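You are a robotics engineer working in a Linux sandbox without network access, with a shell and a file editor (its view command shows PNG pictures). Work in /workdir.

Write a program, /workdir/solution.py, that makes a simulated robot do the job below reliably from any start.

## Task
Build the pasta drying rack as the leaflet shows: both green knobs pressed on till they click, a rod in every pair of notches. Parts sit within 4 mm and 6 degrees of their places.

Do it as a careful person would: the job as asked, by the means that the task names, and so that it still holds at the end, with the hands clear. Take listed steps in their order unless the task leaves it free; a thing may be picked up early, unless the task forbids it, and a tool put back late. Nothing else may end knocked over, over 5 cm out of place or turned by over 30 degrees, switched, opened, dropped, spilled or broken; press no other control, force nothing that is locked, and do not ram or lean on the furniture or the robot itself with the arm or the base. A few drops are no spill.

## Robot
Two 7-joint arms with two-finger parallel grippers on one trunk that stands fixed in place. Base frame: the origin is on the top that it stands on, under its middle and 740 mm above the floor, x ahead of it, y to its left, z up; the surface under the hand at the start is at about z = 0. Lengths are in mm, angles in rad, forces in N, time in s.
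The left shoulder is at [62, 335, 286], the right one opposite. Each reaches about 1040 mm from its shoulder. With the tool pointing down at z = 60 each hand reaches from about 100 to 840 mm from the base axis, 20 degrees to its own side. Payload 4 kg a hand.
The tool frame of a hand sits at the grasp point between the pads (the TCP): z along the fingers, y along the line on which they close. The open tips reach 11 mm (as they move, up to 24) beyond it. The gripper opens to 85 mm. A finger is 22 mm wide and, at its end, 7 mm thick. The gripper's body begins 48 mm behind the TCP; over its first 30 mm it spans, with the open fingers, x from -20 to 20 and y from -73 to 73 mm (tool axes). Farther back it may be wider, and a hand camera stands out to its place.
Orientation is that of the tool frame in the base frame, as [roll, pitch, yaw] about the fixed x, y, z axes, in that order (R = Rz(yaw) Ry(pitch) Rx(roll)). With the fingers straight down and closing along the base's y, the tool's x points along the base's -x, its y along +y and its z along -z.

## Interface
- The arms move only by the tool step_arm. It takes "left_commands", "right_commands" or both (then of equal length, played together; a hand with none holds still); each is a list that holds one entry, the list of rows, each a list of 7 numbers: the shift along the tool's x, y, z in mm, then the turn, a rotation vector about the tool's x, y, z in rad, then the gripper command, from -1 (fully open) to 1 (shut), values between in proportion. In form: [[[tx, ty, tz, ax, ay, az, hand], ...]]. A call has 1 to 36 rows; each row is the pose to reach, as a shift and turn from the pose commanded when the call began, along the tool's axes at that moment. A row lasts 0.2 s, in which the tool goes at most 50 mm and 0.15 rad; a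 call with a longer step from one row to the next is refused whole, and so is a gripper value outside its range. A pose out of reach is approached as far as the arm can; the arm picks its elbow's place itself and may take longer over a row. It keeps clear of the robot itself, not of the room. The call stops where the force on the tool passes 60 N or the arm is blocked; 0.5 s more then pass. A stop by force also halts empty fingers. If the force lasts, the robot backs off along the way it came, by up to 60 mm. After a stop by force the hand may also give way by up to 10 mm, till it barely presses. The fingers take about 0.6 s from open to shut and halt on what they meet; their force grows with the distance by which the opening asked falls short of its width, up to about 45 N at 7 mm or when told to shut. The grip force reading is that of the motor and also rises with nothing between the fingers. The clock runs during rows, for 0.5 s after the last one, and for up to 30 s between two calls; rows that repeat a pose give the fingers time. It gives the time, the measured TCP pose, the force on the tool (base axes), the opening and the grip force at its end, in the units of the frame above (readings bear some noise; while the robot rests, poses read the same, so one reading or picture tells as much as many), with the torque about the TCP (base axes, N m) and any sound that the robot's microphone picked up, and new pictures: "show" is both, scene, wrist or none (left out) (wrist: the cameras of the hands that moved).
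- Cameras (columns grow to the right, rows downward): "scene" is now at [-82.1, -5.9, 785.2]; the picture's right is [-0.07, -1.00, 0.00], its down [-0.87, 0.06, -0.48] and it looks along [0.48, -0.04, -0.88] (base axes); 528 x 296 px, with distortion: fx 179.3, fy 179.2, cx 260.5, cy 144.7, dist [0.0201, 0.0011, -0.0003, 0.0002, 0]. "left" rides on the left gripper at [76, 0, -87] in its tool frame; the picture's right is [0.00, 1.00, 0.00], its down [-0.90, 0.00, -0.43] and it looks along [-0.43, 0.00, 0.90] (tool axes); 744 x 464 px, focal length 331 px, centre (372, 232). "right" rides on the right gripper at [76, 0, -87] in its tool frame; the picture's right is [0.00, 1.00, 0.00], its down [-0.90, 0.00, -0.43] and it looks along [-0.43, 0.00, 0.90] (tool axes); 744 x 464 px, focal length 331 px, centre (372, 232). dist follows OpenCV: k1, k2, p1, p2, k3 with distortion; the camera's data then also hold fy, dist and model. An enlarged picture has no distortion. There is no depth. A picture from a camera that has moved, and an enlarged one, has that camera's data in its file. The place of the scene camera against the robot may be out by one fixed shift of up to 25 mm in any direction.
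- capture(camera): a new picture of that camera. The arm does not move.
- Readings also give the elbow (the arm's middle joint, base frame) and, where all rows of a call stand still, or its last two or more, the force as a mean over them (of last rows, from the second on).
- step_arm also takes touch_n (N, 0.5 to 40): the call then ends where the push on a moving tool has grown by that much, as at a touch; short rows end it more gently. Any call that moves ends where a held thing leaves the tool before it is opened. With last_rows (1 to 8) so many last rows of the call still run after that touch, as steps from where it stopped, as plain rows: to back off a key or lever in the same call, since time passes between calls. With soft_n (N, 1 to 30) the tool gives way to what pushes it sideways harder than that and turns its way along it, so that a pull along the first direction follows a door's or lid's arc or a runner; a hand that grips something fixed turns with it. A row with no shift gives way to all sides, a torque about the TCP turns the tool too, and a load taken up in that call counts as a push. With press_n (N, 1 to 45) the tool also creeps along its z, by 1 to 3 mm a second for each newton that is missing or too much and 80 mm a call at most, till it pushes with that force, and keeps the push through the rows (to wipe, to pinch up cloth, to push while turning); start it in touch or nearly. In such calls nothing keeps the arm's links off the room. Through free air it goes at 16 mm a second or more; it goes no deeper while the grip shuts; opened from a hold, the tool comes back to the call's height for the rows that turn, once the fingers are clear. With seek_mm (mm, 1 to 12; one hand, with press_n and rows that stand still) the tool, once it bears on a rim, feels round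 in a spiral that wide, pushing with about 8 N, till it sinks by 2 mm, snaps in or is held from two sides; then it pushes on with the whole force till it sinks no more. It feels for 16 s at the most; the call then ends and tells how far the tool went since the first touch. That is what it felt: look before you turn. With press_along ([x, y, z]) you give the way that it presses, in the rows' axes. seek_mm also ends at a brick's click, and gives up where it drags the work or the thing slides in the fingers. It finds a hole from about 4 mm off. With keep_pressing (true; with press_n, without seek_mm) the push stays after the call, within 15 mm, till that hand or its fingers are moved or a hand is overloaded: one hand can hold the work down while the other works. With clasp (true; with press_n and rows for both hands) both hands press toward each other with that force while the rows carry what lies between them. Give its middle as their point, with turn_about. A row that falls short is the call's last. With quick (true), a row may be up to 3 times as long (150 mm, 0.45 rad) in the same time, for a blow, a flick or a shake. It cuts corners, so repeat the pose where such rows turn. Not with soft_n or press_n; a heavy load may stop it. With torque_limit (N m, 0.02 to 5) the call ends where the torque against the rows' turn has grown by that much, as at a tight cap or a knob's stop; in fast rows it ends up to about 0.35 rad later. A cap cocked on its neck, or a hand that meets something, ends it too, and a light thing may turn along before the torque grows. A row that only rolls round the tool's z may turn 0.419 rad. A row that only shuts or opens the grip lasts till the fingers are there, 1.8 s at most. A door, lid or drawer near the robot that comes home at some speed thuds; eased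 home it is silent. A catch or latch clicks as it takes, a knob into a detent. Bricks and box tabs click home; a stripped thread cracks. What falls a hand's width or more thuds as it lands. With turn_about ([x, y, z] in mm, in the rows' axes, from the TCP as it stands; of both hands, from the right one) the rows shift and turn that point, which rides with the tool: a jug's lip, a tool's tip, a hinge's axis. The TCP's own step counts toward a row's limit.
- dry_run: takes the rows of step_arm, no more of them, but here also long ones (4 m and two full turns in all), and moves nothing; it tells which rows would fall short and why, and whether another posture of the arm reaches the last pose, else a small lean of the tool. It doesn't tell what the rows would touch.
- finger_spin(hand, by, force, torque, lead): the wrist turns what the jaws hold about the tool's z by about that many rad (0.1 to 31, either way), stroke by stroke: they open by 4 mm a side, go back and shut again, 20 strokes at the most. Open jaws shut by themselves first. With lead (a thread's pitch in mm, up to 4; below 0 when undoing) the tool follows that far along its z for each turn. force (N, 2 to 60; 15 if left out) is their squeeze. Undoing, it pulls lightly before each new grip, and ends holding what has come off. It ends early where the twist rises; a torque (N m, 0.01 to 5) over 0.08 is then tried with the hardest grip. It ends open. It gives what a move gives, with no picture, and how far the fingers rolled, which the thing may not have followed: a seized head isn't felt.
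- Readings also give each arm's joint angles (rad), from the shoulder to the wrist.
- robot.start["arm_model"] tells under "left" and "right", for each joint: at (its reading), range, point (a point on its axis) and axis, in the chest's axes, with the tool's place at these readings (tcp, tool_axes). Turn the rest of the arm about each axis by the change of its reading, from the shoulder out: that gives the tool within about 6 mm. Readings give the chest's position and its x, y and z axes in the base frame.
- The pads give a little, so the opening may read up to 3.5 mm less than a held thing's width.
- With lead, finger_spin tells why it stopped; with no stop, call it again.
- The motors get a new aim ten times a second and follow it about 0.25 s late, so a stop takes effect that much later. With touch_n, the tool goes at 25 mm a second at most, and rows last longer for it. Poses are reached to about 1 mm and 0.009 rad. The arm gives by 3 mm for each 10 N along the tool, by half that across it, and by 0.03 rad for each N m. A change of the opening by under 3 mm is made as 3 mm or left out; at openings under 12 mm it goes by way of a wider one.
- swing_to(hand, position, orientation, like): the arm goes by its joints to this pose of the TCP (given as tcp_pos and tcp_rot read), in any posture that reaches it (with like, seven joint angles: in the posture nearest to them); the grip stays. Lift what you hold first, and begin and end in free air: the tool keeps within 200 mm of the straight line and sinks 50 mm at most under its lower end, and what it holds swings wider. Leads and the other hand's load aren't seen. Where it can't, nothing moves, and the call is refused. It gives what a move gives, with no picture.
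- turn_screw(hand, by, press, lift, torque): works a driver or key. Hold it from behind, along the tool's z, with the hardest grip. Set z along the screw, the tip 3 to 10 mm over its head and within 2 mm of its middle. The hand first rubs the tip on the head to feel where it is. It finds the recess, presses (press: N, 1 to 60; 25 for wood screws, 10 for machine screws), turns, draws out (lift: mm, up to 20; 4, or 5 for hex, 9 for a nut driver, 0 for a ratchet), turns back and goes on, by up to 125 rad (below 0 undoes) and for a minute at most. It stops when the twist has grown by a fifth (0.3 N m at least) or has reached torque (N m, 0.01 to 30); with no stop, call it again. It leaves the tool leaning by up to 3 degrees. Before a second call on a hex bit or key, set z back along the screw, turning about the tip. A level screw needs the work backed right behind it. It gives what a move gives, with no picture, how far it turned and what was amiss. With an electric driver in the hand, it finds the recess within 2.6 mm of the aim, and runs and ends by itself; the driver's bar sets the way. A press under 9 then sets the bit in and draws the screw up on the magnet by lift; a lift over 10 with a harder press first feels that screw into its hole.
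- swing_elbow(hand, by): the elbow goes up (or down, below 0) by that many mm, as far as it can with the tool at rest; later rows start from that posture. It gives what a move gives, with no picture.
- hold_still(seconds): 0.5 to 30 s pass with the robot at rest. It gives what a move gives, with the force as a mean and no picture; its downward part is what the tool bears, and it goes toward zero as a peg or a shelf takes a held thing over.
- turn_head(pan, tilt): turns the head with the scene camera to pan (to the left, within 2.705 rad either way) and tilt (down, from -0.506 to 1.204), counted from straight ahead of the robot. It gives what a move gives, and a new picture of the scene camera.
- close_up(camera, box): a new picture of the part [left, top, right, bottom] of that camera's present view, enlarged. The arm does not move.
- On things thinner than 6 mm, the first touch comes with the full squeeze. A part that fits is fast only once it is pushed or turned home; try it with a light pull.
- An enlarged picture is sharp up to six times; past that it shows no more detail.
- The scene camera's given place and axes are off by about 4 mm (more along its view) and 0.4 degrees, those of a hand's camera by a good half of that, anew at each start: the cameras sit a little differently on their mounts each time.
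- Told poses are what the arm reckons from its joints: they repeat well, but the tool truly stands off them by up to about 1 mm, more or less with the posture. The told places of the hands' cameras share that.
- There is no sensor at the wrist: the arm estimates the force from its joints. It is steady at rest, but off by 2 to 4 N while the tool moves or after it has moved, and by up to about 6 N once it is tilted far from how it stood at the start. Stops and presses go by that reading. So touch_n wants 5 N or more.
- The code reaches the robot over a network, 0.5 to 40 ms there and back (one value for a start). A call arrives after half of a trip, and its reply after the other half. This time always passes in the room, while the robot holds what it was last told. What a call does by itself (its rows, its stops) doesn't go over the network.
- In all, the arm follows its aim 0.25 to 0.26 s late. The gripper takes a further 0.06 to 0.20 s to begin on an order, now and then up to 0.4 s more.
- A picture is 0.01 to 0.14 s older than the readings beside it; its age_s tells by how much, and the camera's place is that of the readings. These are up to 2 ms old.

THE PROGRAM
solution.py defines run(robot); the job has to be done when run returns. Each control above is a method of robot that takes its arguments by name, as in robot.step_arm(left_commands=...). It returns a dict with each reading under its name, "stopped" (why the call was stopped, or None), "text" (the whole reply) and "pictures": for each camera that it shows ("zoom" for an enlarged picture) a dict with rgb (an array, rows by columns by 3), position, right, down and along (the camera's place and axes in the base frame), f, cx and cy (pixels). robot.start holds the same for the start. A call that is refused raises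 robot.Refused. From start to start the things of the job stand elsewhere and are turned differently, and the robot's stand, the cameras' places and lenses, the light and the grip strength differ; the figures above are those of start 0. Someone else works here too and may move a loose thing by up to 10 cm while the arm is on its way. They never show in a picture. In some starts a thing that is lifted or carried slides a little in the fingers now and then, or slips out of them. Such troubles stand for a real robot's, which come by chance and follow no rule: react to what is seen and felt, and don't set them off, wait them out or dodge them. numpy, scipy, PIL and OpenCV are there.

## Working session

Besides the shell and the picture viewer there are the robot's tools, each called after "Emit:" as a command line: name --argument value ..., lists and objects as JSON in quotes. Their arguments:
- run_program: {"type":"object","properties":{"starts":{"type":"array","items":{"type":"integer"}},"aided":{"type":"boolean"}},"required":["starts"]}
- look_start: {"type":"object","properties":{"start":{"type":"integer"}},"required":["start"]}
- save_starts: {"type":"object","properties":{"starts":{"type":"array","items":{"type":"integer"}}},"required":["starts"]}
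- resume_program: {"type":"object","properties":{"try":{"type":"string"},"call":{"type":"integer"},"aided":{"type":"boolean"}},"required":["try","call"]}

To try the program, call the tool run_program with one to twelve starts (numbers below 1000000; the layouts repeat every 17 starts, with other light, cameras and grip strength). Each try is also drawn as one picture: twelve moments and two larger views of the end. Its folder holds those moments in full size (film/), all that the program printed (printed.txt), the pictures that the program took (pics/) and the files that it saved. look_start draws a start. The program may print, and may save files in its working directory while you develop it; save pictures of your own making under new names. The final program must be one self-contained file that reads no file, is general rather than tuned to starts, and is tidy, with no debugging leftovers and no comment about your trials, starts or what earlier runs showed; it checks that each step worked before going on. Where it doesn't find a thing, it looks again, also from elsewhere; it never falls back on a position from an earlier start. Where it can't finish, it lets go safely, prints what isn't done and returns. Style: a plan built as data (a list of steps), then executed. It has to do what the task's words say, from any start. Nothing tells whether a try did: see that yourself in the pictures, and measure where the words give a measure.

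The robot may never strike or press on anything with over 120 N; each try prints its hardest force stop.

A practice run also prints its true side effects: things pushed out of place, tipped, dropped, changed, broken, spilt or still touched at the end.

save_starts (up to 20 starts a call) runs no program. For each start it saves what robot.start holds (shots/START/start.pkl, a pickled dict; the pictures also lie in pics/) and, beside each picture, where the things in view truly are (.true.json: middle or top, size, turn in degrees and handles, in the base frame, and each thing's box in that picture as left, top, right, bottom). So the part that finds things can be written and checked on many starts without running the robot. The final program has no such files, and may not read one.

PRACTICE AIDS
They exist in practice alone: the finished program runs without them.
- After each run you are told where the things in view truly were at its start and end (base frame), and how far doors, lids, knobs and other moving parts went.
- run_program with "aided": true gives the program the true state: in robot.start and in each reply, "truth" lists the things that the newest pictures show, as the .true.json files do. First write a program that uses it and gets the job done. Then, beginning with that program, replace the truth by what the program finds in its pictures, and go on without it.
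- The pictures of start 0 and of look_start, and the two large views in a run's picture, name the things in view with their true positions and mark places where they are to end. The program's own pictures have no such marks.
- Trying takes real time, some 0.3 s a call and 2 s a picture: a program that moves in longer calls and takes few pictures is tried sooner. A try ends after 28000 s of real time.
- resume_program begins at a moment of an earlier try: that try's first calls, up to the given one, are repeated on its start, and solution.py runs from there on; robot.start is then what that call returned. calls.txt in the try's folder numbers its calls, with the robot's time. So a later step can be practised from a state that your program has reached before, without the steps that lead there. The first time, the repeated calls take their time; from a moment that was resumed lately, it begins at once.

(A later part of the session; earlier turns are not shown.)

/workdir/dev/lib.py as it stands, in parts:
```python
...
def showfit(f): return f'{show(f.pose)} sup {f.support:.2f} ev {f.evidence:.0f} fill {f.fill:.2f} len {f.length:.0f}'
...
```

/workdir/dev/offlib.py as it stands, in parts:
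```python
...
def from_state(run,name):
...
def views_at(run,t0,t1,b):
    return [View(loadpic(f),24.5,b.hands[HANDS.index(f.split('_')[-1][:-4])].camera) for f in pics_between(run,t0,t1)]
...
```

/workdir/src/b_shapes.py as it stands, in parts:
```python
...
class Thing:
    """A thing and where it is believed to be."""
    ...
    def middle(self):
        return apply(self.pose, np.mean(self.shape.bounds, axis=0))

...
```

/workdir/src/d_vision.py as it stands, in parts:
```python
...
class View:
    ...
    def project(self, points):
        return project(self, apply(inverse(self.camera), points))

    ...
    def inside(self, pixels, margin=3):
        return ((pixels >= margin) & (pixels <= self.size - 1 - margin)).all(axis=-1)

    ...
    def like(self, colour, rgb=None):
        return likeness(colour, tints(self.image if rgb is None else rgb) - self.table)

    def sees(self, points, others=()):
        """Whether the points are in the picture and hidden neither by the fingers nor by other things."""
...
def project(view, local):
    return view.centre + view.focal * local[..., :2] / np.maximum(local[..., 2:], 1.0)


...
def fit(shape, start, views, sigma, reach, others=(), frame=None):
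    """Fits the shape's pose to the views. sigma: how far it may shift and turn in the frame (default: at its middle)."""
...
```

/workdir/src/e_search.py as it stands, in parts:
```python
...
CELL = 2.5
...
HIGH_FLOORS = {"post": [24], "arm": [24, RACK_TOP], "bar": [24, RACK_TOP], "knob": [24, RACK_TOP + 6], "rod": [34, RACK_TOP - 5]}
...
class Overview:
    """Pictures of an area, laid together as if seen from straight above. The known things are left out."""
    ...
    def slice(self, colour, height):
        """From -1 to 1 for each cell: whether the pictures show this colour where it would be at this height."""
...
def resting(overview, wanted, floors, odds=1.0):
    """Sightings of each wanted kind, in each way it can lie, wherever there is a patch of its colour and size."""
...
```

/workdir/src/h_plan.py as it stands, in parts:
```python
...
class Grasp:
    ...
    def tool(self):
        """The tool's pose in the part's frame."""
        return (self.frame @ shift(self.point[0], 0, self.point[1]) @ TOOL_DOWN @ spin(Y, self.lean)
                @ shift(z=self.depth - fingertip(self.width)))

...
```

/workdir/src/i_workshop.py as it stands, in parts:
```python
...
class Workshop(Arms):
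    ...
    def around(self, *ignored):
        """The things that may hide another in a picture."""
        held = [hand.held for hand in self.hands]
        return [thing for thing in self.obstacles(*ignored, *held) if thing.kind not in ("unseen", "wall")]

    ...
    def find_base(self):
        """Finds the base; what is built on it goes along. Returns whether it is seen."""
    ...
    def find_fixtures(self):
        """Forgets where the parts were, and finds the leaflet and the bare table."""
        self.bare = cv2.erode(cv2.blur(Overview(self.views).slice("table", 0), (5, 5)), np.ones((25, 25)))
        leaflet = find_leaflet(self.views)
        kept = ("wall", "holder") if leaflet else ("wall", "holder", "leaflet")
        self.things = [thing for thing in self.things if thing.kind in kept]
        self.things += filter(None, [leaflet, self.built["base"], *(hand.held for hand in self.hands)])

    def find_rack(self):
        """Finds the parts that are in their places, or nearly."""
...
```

View /workdir/runs/026_start98/film.png

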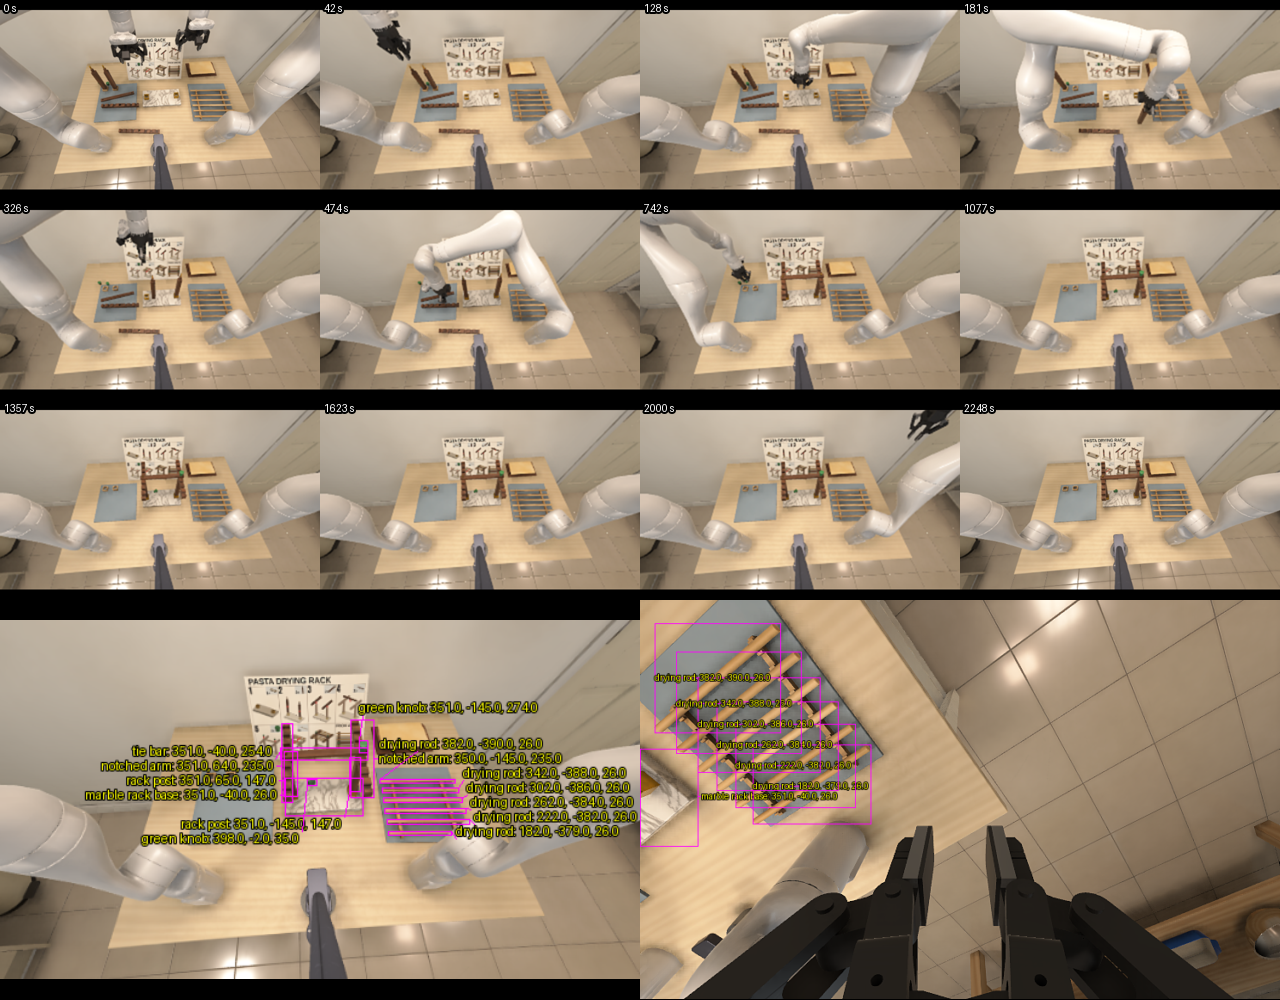

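```bash
cd /workdir && export OMP_NUM_THREADS=1; awk '{t=substr($0,2,6)+0; if(t>=740&&t<=1130) print}' runs/026_start98/log.txt | grep "sight knob\|DROP\|TROUBLE\|missing" | sed 's/things.*missing/missing/' | cut -c1-200; cat dev/resurvey.py dev/picsat.py
```

```text
[ 788.3] DROPPED knob 2 [352.2  63.1 332.3] rpy[178.7   0.2 -90.3]
[ 790.1] TROUBLE Trouble('the part has slipped out') ['_carry_out:2308', 'carry_out:2159', '_insert2:2312', 'insert:2083', 'move:1092']
[ 861.5] missing {'knob': 1} built ['base', 'post 1', 'post 2', 'arm 1', 'arm 2', 'tie bar', 'knob 1']
[ 943.7] missing {'knob': 1} built ['base', 'post 1', 'post 2', 'arm 1', 'arm 2', 'tie bar', 'knob 1']
[ 943.7] TROUBLE Trouble('no knob is seen that can be taken to its seat') ['_carry_out:2308', 'carry_out:2150', 'approach:1980', 'choose:1924', 'choose:1925']
[1043.0] missing {'knob': 1} built ['base', 'post 1', 'post 2', 'arm 1', 'arm 2', 'tie bar', 'knob 1']
[1128.2] missing {'knob': 1} built ['base', 'post 1', 'post 2', 'arm 1', 'arm 2', 'tie bar', 'knob 1']
[1128.2] TROUBLE Trouble('no knob is seen that can be taken to its seat') ['_carry_out:2308', 'carry_out:2150', 'approach:1980', 'choose:1925']
exec(open('/workdir/dev/offlib.py').read())
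import re,ast
SIGHTS=[]
def DEBUG(tag,*a):
    if tag=='sight': SIGHTS.append(a)
for run in sys.argv[1:]:
    lines=open(f'/workdir/runs/{run}/log.txt').read().splitlines()
    ev=[(float(l[1:7]),l[9:]) for l in lines if l[9:].startswith(('TROUBLE','things'))]
    for (t0,a),(t1,c) in zip(ev,ev[1:]):
        if not(a.startswith('TROUBLE') and c.startswith('things')): continue
        b=from_state(run,f'state_{int(t0):04d}.pkl')
        if any(h.held for h in b.hands): 
            for h in b.hands: h.held=None
        b.views=views_at(run,t0+1,t1+0.3,b)
        b.views=[v for v in b.views if v.tool[2,3]>330]
        c0=time.process_time(); SIGHTS.clear()
        ok=b.find_base(); b.find_fixtures(); b.find_rack(); want=b.missing(); c1=time.process_time(); n0=len(b.things); sure=b.find_loose(True)
        old=ast.literal_eval(c[7:c.index(' missing')])
        print(run,t0,a[8:50],len(b.views),'views',f'cpu {c1-c0:.0f}+{time.process_time()-c1:.0f}','sure',sure,'missing',b.missing(),flush=True)
        new=[t for t in b.things[n0:] if t.kind!='holder']
        for th,f,m in SIGHTS:
            isold=any(k==th.kind and np.linalg.norm(th.middle-p)<12 for k,p in old)
            if (th in new)!=isold or (th not in new and m>1.1): print('      ','NEW' if th in new else 'rej','old' if isold else '---',th.kind,th.middle.round(),'axis',th.axis.round(2),f'sup {f.support:.2f} fill {f.fill:.2f} ev {f.evidence:.0f} merit {m:.2f}')
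        for k,p in old:
            if k in HANDLING and not any(t.kind==k and np.linalg.norm(t.middle-p)<12 for t in b.things): print('       old only',k,p)
import sys,glob,os,json,cv2,numpy as np
def pics_between(run,t0,t1):
    """files of the non-zoom captures between robot times"""
    d=f'/workdir/runs/{run}'; calls=[l.split() for l in open(d+'/calls.txt')]
    caps=[float(c[1]) for c in calls if c[3]=='capture']
    fs=[f for f in sorted(glob.glob(d+'/pics/*.png'),key=lambda f:int(os.path.basename(f).split('_')[0])) if f.endswith(('left.png','right.png')) and not os.path.basename(f).startswith('000')]
    assert len(fs)>=len(caps)-1,(len(fs),len(caps))
    return [f for f,t in zip(fs,caps) if t0<=t<=t1]
if __name__=='__main__':
    fs=pics_between(sys.argv[1],float(sys.argv[2]),float(sys.argv[3])); print([os.path.basename(f) for f in fs])
    ims=[cv2.resize(cv2.imread(f),(496,309)) for f in fs][:16]; ims+=[ims[0]*0]*(-len(ims)%4)
    cv2.imwrite('/tmp/m.png',np.vstack([np.hstack(ims[i:i+4]) for i in range(0,len(ims),4)]))
```

```bash
cd /workdir && export OMP_NUM_THREADS=1; python3 dev/picsat.py 026_start98 791 862; cat > /tmp/q3.py <<'EOF'
__name__='x'
exec(open('/workdir/dev/offlib.py').read())
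run='026_start98'
b=from_state(run,'state_0790.pkl')
for h in b.hands: h.held=None
b.views=[v for v in views_at(run,791,862,b) if v.tool[2,3]>330]
b.find_base(); b.find_fixtures(); b.find_rack(); known=b.around()
rack=Overview(b.views,known,b.built["base"].middle[:2]+[[-300],[300]])
P=np.array([[398,-2,40.]])
for v,m in zip(b.views,rack.open):
    px=v.project(P)[0]
    if v.inside(px): print(v.tool[:3,3].round(),px.round(),'open',m[int(px[1]),int(px[0])],'sees',v.sees(P,known),'green',v.like('green')[int(px[1]),int(px[0])].round(2))
for h in (20,30,40,50): s=rack.slice('green',h); c=((P[0,:2]-rack.origin)/CELL).astype(int); print(h,s[c[1]-1:c[1]+2,c[0]-1:c[0]+2].round(2).tolist())
for s in resting(rack,{'knob':1},HIGH_FLOORS,0.8): print(Thing('knob',s.fit.pose).middle.round(),showfit(s.fit))
EOF
python3 /tmp/q3.py
```

```text
['543_left.png', '546_left.png', '550_right.png', '553_right.png', '556_right.png', '560_right.png', '563_right.png', '566_right.png', '569_right.png', '573_left.png', '576_left.png', '579_left.png', '582_left.png', '585_left.png']
[339. -37. 480.] [340.  95.] open 0 sees [ True] green 1.0
[350. -26. 480.] [339. 135.] open 0 sees [ True] green 1.0
[337. -37. 480.] [339.  95.] open 0 sees [ True] green 1.0
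[358. -54. 481.] [411. 110.] open 0 sees [ True] green 1.0
[399. -91. 370.] [371.  62.] open 0 sees [ True] green 1.0
[ 249. -131.  380.] [223. 162.] open 0 sees [False] green 0.0
[ 399. -330.  380.] [114. 142.] open 0 sees [False] green 0.0
[ 410. -350.  370.] [378. 352.] open 0 sees [ True] green 1.0
[ 300. -560.  380.] [322. 427.] open 0 sees [False] green 0.0
[301. 560. 381.] [421. 426.] open 0 sees [False] green 0.0
[412. 350. 370.] [365. 352.] open 0 sees [ True] green 1.0
[403. 331. 380.] [630. 143.] open 0 sees [ True] green 1.0
[253. 131. 381.] [519. 165.] open 0 sees [False] green 0.0
[403.  91. 370.] [376.  58.] open 0 sees [ True] green 1.0
20 [[0.0, 0.0, 0.0], [0.0, 0.0, 0.0], [0.0, 0.0, 0.0]]
30 [[0.0, 0.0, 0.0], [0.0, 0.0, 0.0], [0.0, 0.0, 0.0]]
40 [[0.0, 0.0, 0.0], [0.0, 0.0, 0.0], [0.0, 0.0, 0.0]]
50 [[0.0, 0.0, 0.0], [0.0, 0.0, 0.0], [0.0, 0.0, 0.0]]
[ 399. -154.   36.] [ 398.5  -154.03   23.17] rpy[-0.   -0.   -0.48] sup 0.44 ev -2 fill 0.00 len 367
[ 300. -153.   37.] [ 299.5  -152.83   24.  ] rpy[ 0.   -0.    1.46] sup 0.38 ev -40 fill 0.00 len 378
[405.  71.  37.] [405.32  71.48  24.19] rpy[-0.   -0.    0.05] sup 0.26 ev -127 fill 0.00 len 369
[301.  72.  38.] [300.58  72.23  24.69] rpy[ 0.   -0.   -0.18] sup 0.34 ev -79 fill 0.00 len 394
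[ 348. -140.  267.] [ 347.61 -140.25  254.35] rpy[ 0.   -0.01  1.53] sup 0.30 ev -11 fill 0.05 len 45
[453.  52. 266.] [452.5   51.57 253.27] rpy[-0.    0.   -2.85] sup 0.34 ev -67 fill 0.01 len 381
[ 402. -163.   36.] [ 389.37 -161.91   34.44] rpy[ 0.   81.36 -3.42] sup 0.43 ev 2 fill 0.00 len 412
[ 400. -159.   36.] [ 391.59 -168.21   33.96] rpy[-0.   81.36 46.34] sup 0.39 ev -43 fill 0.00 len 445
[ 400. -157.   35.] [ 392.52 -168.     32.85] rpy[ 0.   81.36 56.07] sup 0.39 ev -41 fill 0.00 len 435
[ 401. -158.   36.] [ 404.33 -170.81   33.93] rpy[  0.    81.36 103.75] sup 0.29 ev -120 fill 0.00 len 400
[ 401. -161.   35.] [ 409.49 -169.95   32.92] rpy[ -0.    81.36 133.63] sup 0.35 ev -81 fill 0.00 len 416
[ 400. -167.   35.] [ 412.85 -166.05   33.31] rpy[   0.     81.36 -175.8 ] sup 0.40 ev -31 fill 0.00 len 372
[ 402. -161.   37.] [ 412.42 -153.08   35.16] rpy[  -0.     81.36 -141.66] sup 0.38 ev -41 fill 0.00 len 398
[ 405. -164.   36.] [ 407.25 -151.33   33.98] rpy[  -0.     81.36 -101.98] sup 0.24 ev -143 fill 0.00 len 403
[ 399. -158.   35.] [ 398.47 -145.57   32.87] rpy[  0.    81.36 -87.43] sup 0.35 ev -67 fill 0.00 len 435
[ 401. -164.   36.] [ 390.13 -157.03   34.13] rpy[ -0.    81.36 -33.95] sup 0.30 ev -104 fill 0.00 len 422
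[ 302. -154.   35.] [ 288.93 -155.82   33.43] rpy[-0.   81.36  7.53] sup 0.45 ev 14 fill 0.00 len 409
[ 302. -158.   36.] [ 291.76 -165.13   33.74] rpy[ 0.   81.36 35.31] sup 0.28 ev -119 fill 0.00 len 396
[ 298. -151.   35.] [ 295.11 -163.87   33.43] rpy[-0.   81.36 76.21] sup 0.43 ev -6 fill 0.00 len 396
[ 302. -153.   36.] [ 307.61 -165.08   33.61] rpy[ -0.    81.36 114.27] sup 0.39 ev -32 fill 0.00 len 396
[ 302. -152.   35.] [ 313.03 -159.55   33.26] rpy[  0.    81.36 146.45] sup 0.45 ev 6 fill 0.00 len 396
[ 301. -148.   36.] [ 313.81 -149.32   33.91] rpy[  0.    81.36 176.22] sup 0.45 ev 7 fill 0.00 len 407
[ 302. -153.   36.] [ 313.16 -146.62   33.77] rpy[   0.     81.36 -148.16] sup 0.41 ev -10 fill 0.00 len 422
[ 302. -149.   35.] [ 305.16 -136.51   33.24] rpy[  -0.     81.36 -106.33] sup 0.42 ev -9 fill 0.00 len 409
[ 303. -154.   35.] [ 301.74 -141.06   32.83] rpy[  0.    81.36 -85.5 ] sup 0.34 ev -90 fill 0.00 len 420
[ 302. -150.   35.] [ 291.55 -142.08   33.12] rpy[ -0.    81.36 -37.6 ] sup 0.34 ev -86 fill 0.00 len 409
[403.  74.  36.] [390.23  75.56  34.39] rpy[ 0.   81.36 -5.56] sup 0.30 ev -106 fill 0.00 len 415
[400.  67.  37.] [389.7   59.44  35.05] rpy[-0.   81.36 36.64] sup 0.33 ev -92 fill 0.00 len 420
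[403.  72.  35.] [398.33  59.69  33.36] rpy[-0.   81.36 69.89] sup 0.26 ev -140 fill 0.00 len 412
[406.  73.  35.] [408.74  60.59  33.24] rpy[  0.    81.36 101.19] sup 0.41 ev -25 fill 0.00 len 393
[406.  74.  36.] [415.67  65.6   34.32] rpy[  0.    81.36 141.78] sup 0.28 ev -118 fill 0.00 len 396
[403.  72.  35.] [415.9   70.14  32.99] rpy[  0.    81.36 172.91] sup 0.24 ev -148 fill 0.00 len 396
[401.  72.  36.] [411.57  80.26  34.09] rpy[  -0.     81.36 -142.34] sup 0.18 ev -204 fill 0.00 len 405
[406.  70.  36.] [409.61  82.56  33.79] rpy[  -0.     81.36 -105.36] sup 0.32 ev -107 fill 0.00 len 409
[403.  75.  35.] [400.52  87.07  33.34] rpy[  0.    81.36 -77.49] sup 0.26 ev -143 fill 0.00 len 386
[401.  70.  36.] [392.26  79.61  33.94] rpy[  0.    81.36 -47.21] sup 0.24 ev -162 fill 0.00 len 390
[ 345. -146.  268.] [ 332.35 -148.92  265.82] rpy[ 0.   81.36 12.14] sup 0.32 ev -55 fill 0.07 len 220
[ 349. -152.  264.] [ 341.31 -162.28  261.61] rpy[-0.   81.36 54.62] sup 0.35 ev -41 fill 0.08 len 225
[ 351. -149.  265.] [ 343.67 -159.12  263.52] rpy[ 0.   81.36 53.55] sup 0.46 ev 4 fill 0.16 len 165
[ 348. -149.  263.] [ 348.51 -161.86  261.17] rpy[-0.   81.36 90.38] sup 0.55 ev 31 fill 0.19 len 218
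[ 353. -146.  265.] [ 363.78 -153.28  263.3 ] rpy[  0.    81.36 144.23] sup 0.45 ev 3 fill 0.06 len 211
[ 348. -145.  265.] [ 361.12 -144.49  263.36] rpy[  -0.     81.36 -176.7 ] sup 0.24 ev -67 fill 0.14 len 187
[ 350. -148.  265.] [ 360.6  -140.93  263.07] rpy[   0.     81.36 -146.68] sup 0.32 ev -33 fill 0.13 len 187
[ 350. -146.  264.] [ 355.08 -134.37  261.93] rpy[  -0.     81.36 -111.77] sup 0.42 ev -5 fill 0.13 len 125
[ 347. -145.  264.] [ 343.15 -132.95  262.15] rpy[  0.    81.36 -71.24] sup 0.27 ev -54 fill 0.09 len 150
[ 353. -146.  265.] [ 343.89 -136.65  263.36] rpy[ -0.    81.36 -45.37] sup 0.54 ev 50 fill 0.17 len 234
[459.  56. 265.] [446.69  54.44 262.66] rpy[-0.   81.36  5.42] sup 0.32 ev -89 fill 0.00 len 414
[458.  55. 266.] [448.5   46.14 264.25] rpy[-0.   81.36 40.93] sup 0.26 ev -130 fill 0.00 len 396
[461.  55. 265.] [456.64  42.58 263.38] rpy[-0.   81.36 68.35] sup 0.32 ev -96 fill 0.00 len 392
[454.  48. 267.] [454.34  34.89 265.45] rpy[ 0.   81.36 92.54] sup 0.28 ev -124 fill 0.01 len 386
[461.  50. 264.] [471.41  42.39 261.72] rpy[  0.    81.36 145.27] sup 0.33 ev -69 fill 0.00 len 378
[457.  54. 268.] [470.23  54.88 266.21] rpy[   0.     81.36 -173.9 ] sup 0.34 ev -78 fill 0.00 len 393
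[459.  56. 264.] [470.48  61.99 262.14] rpy[  -0.     81.36 -154.28] sup 0.35 ev -63 fill 0.00 len 388
[460.  51. 266.] [464.42  62.97 264.12] rpy[  -0.     81.36 -112.2 ] sup 0.28 ev -124 fill 0.00 len 389
[456.  56. 266.] [451.64  68.21 264.42] rpy[  0.    81.36 -67.99] sup 0.28 ev -109 fill 0.00 len 386
[459.  52. 265.] [447.46  58.58 263.36] rpy[  0.    81.36 -29.43] sup 0.34 ev -64 fill 0.00 len 384
[ 511. -190.  266.] [ 497.81 -189.72  263.62] rpy[ 0.   81.36 -3.2 ] sup 0.70 ev 21 fill 0.00 len 47
[ 509. -191.  265.] [ 498.45 -198.25  263.5 ] rpy[-0.   81.36 37.04] sup 0.30 ev -26 fill 0.00 len 56
[ 516. -192.  266.] [ 513.09 -205.    263.83] rpy[-0.   81.36 76.84] sup 0.71 ev 17 fill 0.00 len 35
[ 512. -189.  266.] [ 515.14 -201.81  263.97] rpy[ -0.    81.36 106.03] sup 0.41 ev -3 fill 0.00 len 45
[ 514. -192.  266.] [ 523.24 -200.58  263.66] rpy[ -0.    81.36 138.26] sup 0.58 ev 9 fill 0.00 len 39
[ 512. -185.  266.] [ 524.91 -183.87  264.54] rpy[  -0.     81.36 -174.4 ] sup 0.39 ev -4 fill 0.00 len 48
[ 513. -190.  266.] [ 522.71 -180.92  263.91] rpy[  -0.     81.36 -136.08] sup 0.60 ev 11 fill 0.00 len 42
[ 510. -189.  266.] [ 510.95 -176.43  264.07] rpy[  0.    81.36 -94.99] sup 0.44 ev -1 fill 0.00 len 52
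[ 513. -193.  265.] [ 509.87 -180.95  263.46] rpy[ -0.    81.36 -74.32] sup 0.40 ev -4 fill 0.00 len 41
[ 513. -188.  266.] [ 502.49 -180.34  264.15] rpy[  0.    81.36 -37.33] sup 0.35 ev -7 fill 0.00 len 41
[ 404. -164.   37.] [ 404.13 -163.56   49.79] rpy[-180.     -0.     -1.08] sup 0.47 ev -15 fill 0.00 len 374
[ 299. -153.   38.] [ 299.01 -152.9    50.66] rpy[180.    -0.    -0.03] sup 0.28 ev -144 fill 0.00 len 387
[405.  73.  37.] [405.45  73.27  50.3 ] rpy[-180.      0.     -0.24] sup 0.29 ev -164 fill 0.00 len 368
[302.  71.  36.] [302.27  71.01  49.09] rpy[-180.     0.     0.6] sup 0.26 ev -113 fill 0.00 len 387
[ 350. -148.  267.] [ 350.24 -147.84  280.02] rpy[180.   -0.   -0.8] sup 0.67 ev 11 fill 0.00 len 28
[455.  54. 268.] [455.01  54.2  281.1 ] rpy[-180.      0.      0.37] sup 0.31 ev -82 fill 0.00 len 363
```

View /tmp/m.png

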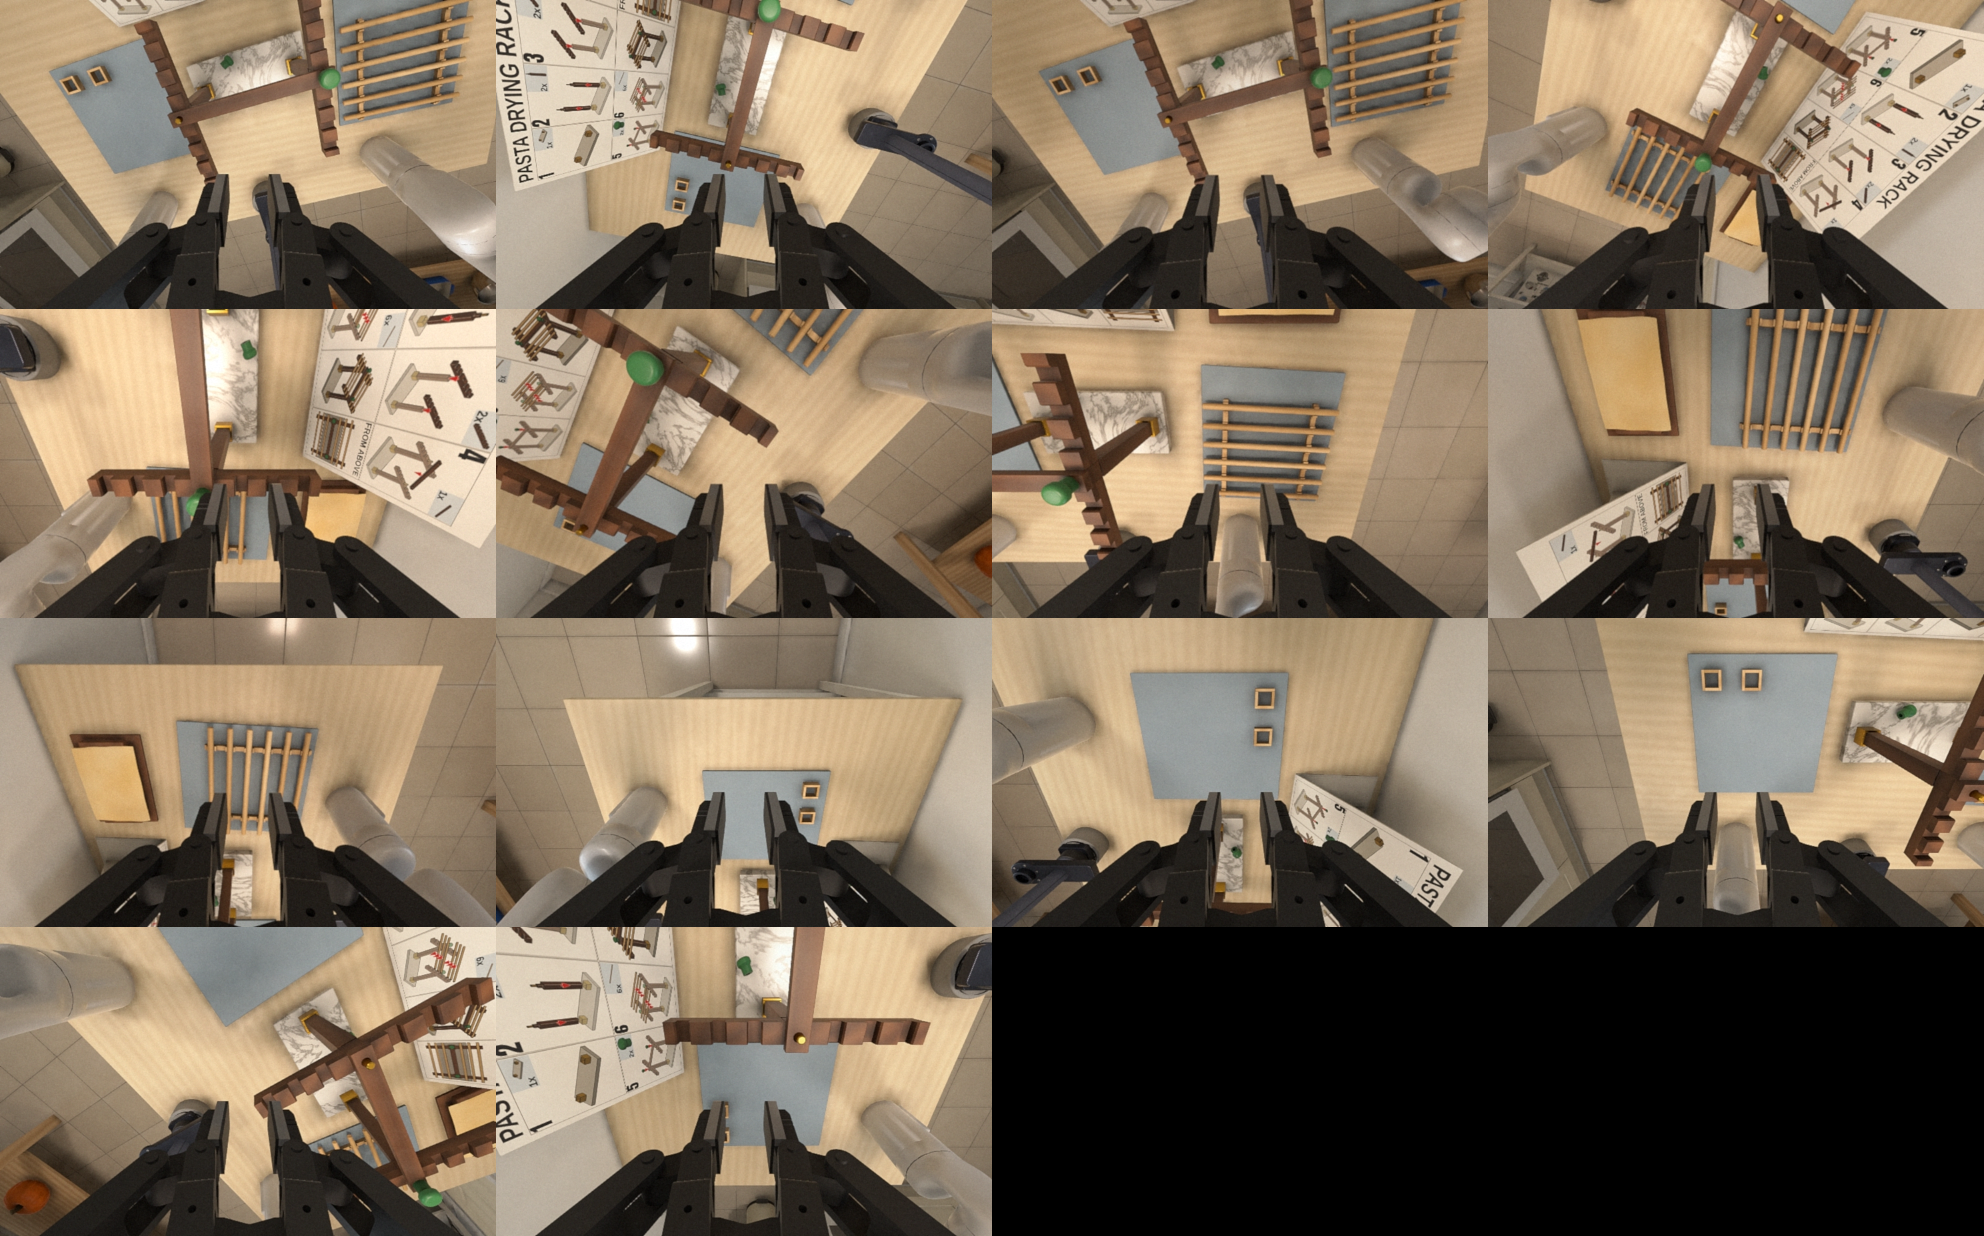

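```bash
cd /workdir && wc -l src/*.py && cat src/a_geometry.py src/b_shapes.py
```

```text
    88 src/a_geometry.py
   235 src/b_shapes.py
    94 src/c_kinematics.py
   326 src/d_vision.py
   239 src/e_search.py
   150 src/f_hand.py
   285 src/g_motion.py
   172 src/h_plan.py
   173 src/i_workshop.py
   413 src/j_builder.py
    39 src/z_run.py
  2214 total
import itertools
from contextlib import suppress
from dataclasses import dataclass, field, replace

import cv2
import numpy as np
from scipy.ndimage import map_coordinates
from scipy.sparse.csgraph import dijkstra
from scipy.spatial import ConvexHull
from scipy.spatial.distance import cdist
from scipy.spatial.transform import Rotation

# ----------------------------------------------------------------------------
# Poses (4 x 4 matrices; mm and rad)
# ----------------------------------------------------------------------------

HANDS = ("left", "right")
X, Y, Z = np.eye(3)


def pose(position=(0, 0, 0), turn=(0, 0, 0)):
    """A pose from a position and a rotation vector or rotation matrix."""
    out = np.eye(4)
    turn = np.asarray(turn, float)
    out[:3, :3] = turn if turn.ndim == 2 else cv2.Rodrigues(turn)[0]
    out[:3, 3] = position
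    return out


def shift(x=0.0, y=0.0, z=0.0):
    return pose((x, y, z))


def spin(axis, angle):
    return pose(turn=axis * angle)


def inverse(a):
    return pose(-a[:3, :3].T @ a[:3, 3], a[:3, :3].T)


def apply(a, points):
    return np.asarray(points, float) @ a[:3, :3].T + a[:3, 3]


def turn_of(a):
    return Rotation.from_matrix(a[:3, :3]).as_rotvec()


def yaw_of(a):
    return float(np.arctan2(a[1, 0], a[0, 0]))


def gap(a, b):
    """The distance and the angle between two poses."""
    d = inverse(a) @ b
    return float(np.linalg.norm(d[:3, 3])), float(np.linalg.norm(turn_of(d)))


def blend(a, b, share):
    d = inverse(a) @ b
    return a @ pose(d[:3, 3] * share, turn_of(d) * share)


def unit(v):
    v = np.asarray(v, float)
    return v / np.maximum(np.linalg.norm(v, axis=-1, keepdims=True), 1e-9)


def wrap(angle):
    return (angle + np.pi) % (2 * np.pi) - np.pi


def frame_along(origin, axis):
    """A frame with its x along the axis and its y level."""
    return shift(*origin) @ spin(Z, np.arctan2(axis[1], axis[0])) @ spin(Y, -np.arctan2(axis[2], np.hypot(*axis[:2])))


TOOL_DOWN = pose(turn=np.diag([-1.0, 1.0, -1.0]))


def tool_down(position, heading, lean=0.0):
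    """The tool pointing down, its camera toward the heading, the fingers leaning toward the camera's side."""
    return shift(*position) @ spin(Z, heading + np.pi) @ TOOL_DOWN @ spin(Y, lean)


class Trouble(Exception):
    """Something did not go as planned."""
# ----------------------------------------------------------------------------
# The kit: sizes of the parts and their shapes
# ----------------------------------------------------------------------------

SLAB_TOP, SOCKET_TOP, POST_SPAN = 22.0, 52.0, 105.0
SHOULDER, TENON_TOP, PIN_TOP = 200.0, 225.5, 249.3
ARM_HEIGHT, NOTCH_FLOOR, BAR_HEIGHT, KNOB_HEIGHT = 26.0, 16.0, 12.0, 26.0
NOTCHES = (-110.0, -75.0, -40.0, 40.0, 75.0, 110.0)
ROD_RADIUS, BOARD_TOP = 6.0, 8.0
KNOB_TILT = 1.42  # of a knob that lies on its side


def corners_of(low, high):
    return np.array(list(itertools.product(*zip(low, high))), float)


def box_distance(points, low, high):
    x, y, z = (np.abs(points - (low + high) / 2) - (high - low) / 2).T
    outside = np.sqrt(np.maximum(x, 0) ** 2 + np.maximum(y, 0) ** 2 + np.maximum(z, 0) ** 2)
    return outside + np.minimum(np.maximum(np.maximum(x, y), z), 0)


class Shape:
    """A thing in its own frame: convex pieces, and the sharp edges by which it is recognised."""

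    def __init__(self, colour=None):
        self.colour = colour
        self.hulls = []
        self.planes = []
        self.boxes = np.zeros((0, 2, 3))
        self.edges = np.zeros((0, 2, 3))
        self.rounds = []
        self.parts = [self]

    def joined(self, other):
        """A shape of two materials."""
        both = Shape()
        both.parts, both.boxes = [self, other], np.r_[self.boxes, other.boxes]
        both.hulls, both.planes = self.hulls + other.hulls, self.planes + other.planes
        return both

    def piece(self, vertices):
        vertices = np.asarray(vertices, float)
        self.hulls.append(vertices)
        self.planes.append(np.unique(np.round(ConvexHull(vertices).equations, 4), axis=0))
        self.boxes = np.r_[self.boxes, [[vertices.min(axis=0), vertices.max(axis=0)]]]
        return self

    def loop(self, points):
        points = np.asarray(points, float)
        self.edges = np.r_[self.edges, np.stack([points, np.roll(points, -1, axis=0)], axis=1)]
        return self

    def line(self, start, end):
        self.edges = np.r_[self.edges, [[start, end]]]
        return self

    def block(self, low, high, edges=True):
        corners = corners_of(low, high)
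        for i, j in itertools.combinations(range(8), 2):
            if edges and i ^ j in (1, 2, 4):
                self.line(corners[i], corners[j])
        return self.piece(corners)

    def square(self, x, z, side, y=0.0):
        return self.loop([(x + a * side / 2, y + b * side / 2, z) for a, b in ((1, 1), (-1, 1), (-1, -1), (1, -1))])

    def circle(self, x, z, radius):
        return self.loop(self._rings([(radius, z)], 16) + [x, 0, 0])

    def lathe(self, profile, frame=np.eye(4)):
        """A convex piece turned about the frame's z, from (radius, height) pairs."""
        self.rounds.append(apply(frame, self._rings(profile, 48)))
        return self.piece(apply(frame, self._rings(profile, 20)))

    def slab(self, low, high, radius):
        """A block with rounded edges, of whose outline only the upper edges count: its sides lie in shadow."""
        bulge = radius * unit([v for v in itertools.product((-1, -0.41, 0, 0.41, 1), repeat=3) if np.abs(v).max() == 1])
        surface = (corners_of(np.add(low, radius), np.subtract(high, radius))[:, None] + bulge).reshape(-1, 3)
        self.rounds.append(surface[surface[:, 2] > high[2] - 1.01 * radius])
        self.piece(corners_of(low, high))
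        self.planes[-1] = np.array([[*n, 0.15 - (surface @ n).max()] for n in unit(
            [v for v in itertools.product((-1, 0, 1), repeat=3) if any(v)])])
        return self

    @staticmethod
    def _rings(profile, count):
        angles = np.arange(count) * 2 * np.pi / count
        return np.array([(r * np.cos(a), r * np.sin(a), z) for r, z in profile for a in angles])

    @property
    def bounds(self):
        return self.boxes[:, 0].min(axis=0), self.boxes[:, 1].max(axis=0)

    def blocks(self, starts, end, grow=0.0):
        """Whether the segments from the starts to the end pass through the shape, grown by that much."""
        hit = np.zeros(len(starts), bool)
        for planes in self.planes:
            near = starts @ planes[:, :3].T + planes[:, 3] - grow
            far = planes[:, :3] @ end + planes[:, 3] - grow
            with np.errstate(divide="ignore", invalid="ignore"):
                share = near / (near - far)
            enter = np.where(near > 0, np.where(far < 0, share, 2.0), 0.0).max(axis=1)
            leave = np.where((near <= 0) & (far > 0), share, 1.0).min(axis=1)
            hit |= enter < leave
        return hit

    def distance(self, points):
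        """The signed distance from the points to the boxes round the pieces."""
        distance = box_distance(points, *self.bounds)
        near = np.flatnonzero(distance < 90)
        if len(self.boxes) > 1 and len(near):
            distance[near] = np.min([box_distance(points[near], *box) for box in self.boxes], axis=0)
        return distance


def base_shape():
    sockets = Shape("brass")
    for x in (-POST_SPAN, POST_SPAN):
        for side in (-1, 1):
            sockets.block((x + side * 12.7, -16, SLAB_TOP), (x + side * 16, 16, SOCKET_TOP), edges=False)
            sockets.block((x - 16, side * 12.7, SLAB_TOP), (x + 16, side * 16, SOCKET_TOP), edges=False)
            for other in (-1, 1):
                sockets.line((x + side * 16, other * 16, SLAB_TOP), (x + side * 16, other * 16, SOCKET_TOP))
        for z, side in ((SOCKET_TOP, 32.1), (SOCKET_TOP, 25.6), (SLAB_TOP, 32.1)):
            sockets.square(x, z, side)
    return Shape("marble").slab((-135, -65, 0), (135, 65, SLAB_TOP), 2.5).joined(sockets)


def post_shape():
    wood = Shape("walnut").block((-12, -12, 1.5), (12, 12, SHOULDER)).block((-6, -6, SHOULDER), (6, 6, TENON_TOP - 1.5))
    for half, z, narrow_z in ((12, 1.5, 0), (6, TENON_TOP - 1.5, TENON_TOP)):
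        wood.piece(np.r_[corners_of((-half, -half, z), (half, half, z)),
                         corners_of((1.5 - half, 1.5 - half, narrow_z), (half - 1.5, half - 1.5, narrow_z))])
        wood.square(0, narrow_z, 2 * half - 3)
    pin = Shape("brass").lathe([(4, TENON_TOP), (4, PIN_TOP - 0.8), (3.2, PIN_TOP)])
    return wood.joined(pin.circle(0, PIN_TOP - 0.8, 4).circle(0, PIN_TOP, 3.2))


def arm_shape():
    shape = Shape("walnut").block((-128, -11, 0), (128, 11, NOTCH_FLOOR), edges=False)
    profile = [(-128, 0), (-128, ARM_HEIGHT)]
    for x in NOTCHES:
        flank = [(7.9, ARM_HEIGHT), (6.4, ARM_HEIGHT - 2.2), (6.4, NOTCH_FLOOR)]
        profile += [(x - dx, z) for dx, z in flank] + [(x + dx, z) for dx, z in flank[::-1]]
    profile += [(128, ARM_HEIGHT), (128, 0)]
    for y in (-11, 11):
        shape.loop([(x, y, z) for x, z in profile])
    for x, z in profile:
        if z != ARM_HEIGHT - 2.2:
            shape.line((x, -11, z), (x, 11, z))
    for tooth in [profile[:5]] + [profile[k:k + 6] for k in range(5, 35, 6)] + [profile[-5:]]:
        shape.piece([(x, y, z) for x, z in tooth for y in (-11, 11)])
    return shape.square(0, ARM_HEIGHT, 13.2).square(0, 0, 13.2)


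def bar_shape():
    shape = Shape("walnut").block((-120, -11, 0), (120, 11, BAR_HEIGHT))
    for x, z in itertools.product((-POST_SPAN, POST_SPAN), (0, BAR_HEIGHT)):
        shape.circle(x, z, 4.75)
    return shape


def knob_shape():
    head = [(8.5 + 4 * np.cos(a), middle + side * 4 * np.sin(a))
            for middle, side in ((17, -1), (KNOB_HEIGHT - 4, 1)) for a in np.linspace(0, np.pi / 2, 5)]
    return Shape("green").lathe([(8.5, 0), (9, 0.5), (9, 13)]).lathe(head).circle(0, 0, 4.3)


def rod_shape():
    return Shape("beech").lathe([(5, -135), (ROD_RADIUS, -134), (ROD_RADIUS, 134), (5, 135)], spin(Y, np.pi / 2))


def fingertip(width):
    """How far the finger tips reach beyond the TCP at this opening."""
    return 24.0 + 57.15 * (np.sqrt(1 - (width / 114.3 - 0.103) ** 2) - 0.9947)


def gripper_shape(width):
    """The fingers and the palm in the tool frame, as far as they can hide things from the camera."""
    shape, half, tip = Shape(), width / 2, fingertip(width)
    for side in (-1, 1):
        outlines = [
            (11, [(half, tip), (half + 7, tip), (half + 7, tip - 38), (half, tip - 38)]),
            (8, [(half + 7, tip - 6), (half + 14, tip - 6), (half + 14, tip - 46), (half + 7, tip - 46)]),
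            (15, [(half + 8, tip - 40), (half + 32, tip - 43), (73, -72), (45, -85)]),
            (20, [(half, tip - 39), (half + 14, tip - 44), (22, -85), (6, -85)]),
        ]
        for depth, outline in outlines:
            shape.piece([(x, side * y, z) for y, z in outline for x in (-depth, depth)])
    return shape.block((-20, -24, -90), (20, 24, -48), edges=False)


SHAPES = {"base": base_shape(), "post": post_shape(), "arm": arm_shape(), "bar": bar_shape(),
          "knob": knob_shape(), "rod": rod_shape(),
          "leaflet": Shape("marble").block((-210, 0, -2), (210, 305, 0)),
          "holder": Shape().block((-19, -19, 0), (19, 19, 18)),
          "unseen": Shape().block((170, -1000, 0), (1000, 1000, 275)),
          "wall": Shape().block((690, -1500, 0), (1500, 1500, 1500))}


@dataclass(eq=False)
class Thing:
    """A thing and where it is believed to be."""
    kind: str
    pose: np.ndarray

    @property
    def shape(self):
        return SHAPES[self.kind]

    @property
    def middle(self):
        return apply(self.pose, np.mean(self.shape.bounds, axis=0))

    @property
    def axis(self):
        """The direction of its greatest length."""
        return self.pose[:3, np.ptp(self.shape.bounds, axis=0).argmax()]

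    @property
    def is_long(self):
        return np.ptp(self.shape.bounds, axis=0).max() > 100

    @property
    def is_lying(self):
        return self.is_long and abs(self.axis[2]) < 0.7

    @property
    def heading(self):
        return float(np.arctan2(self.axis[1], self.axis[0]))

    @property
    def bottom(self):
        return apply(self.pose, np.concatenate(self.shape.hulls))[:, 2].min()
```

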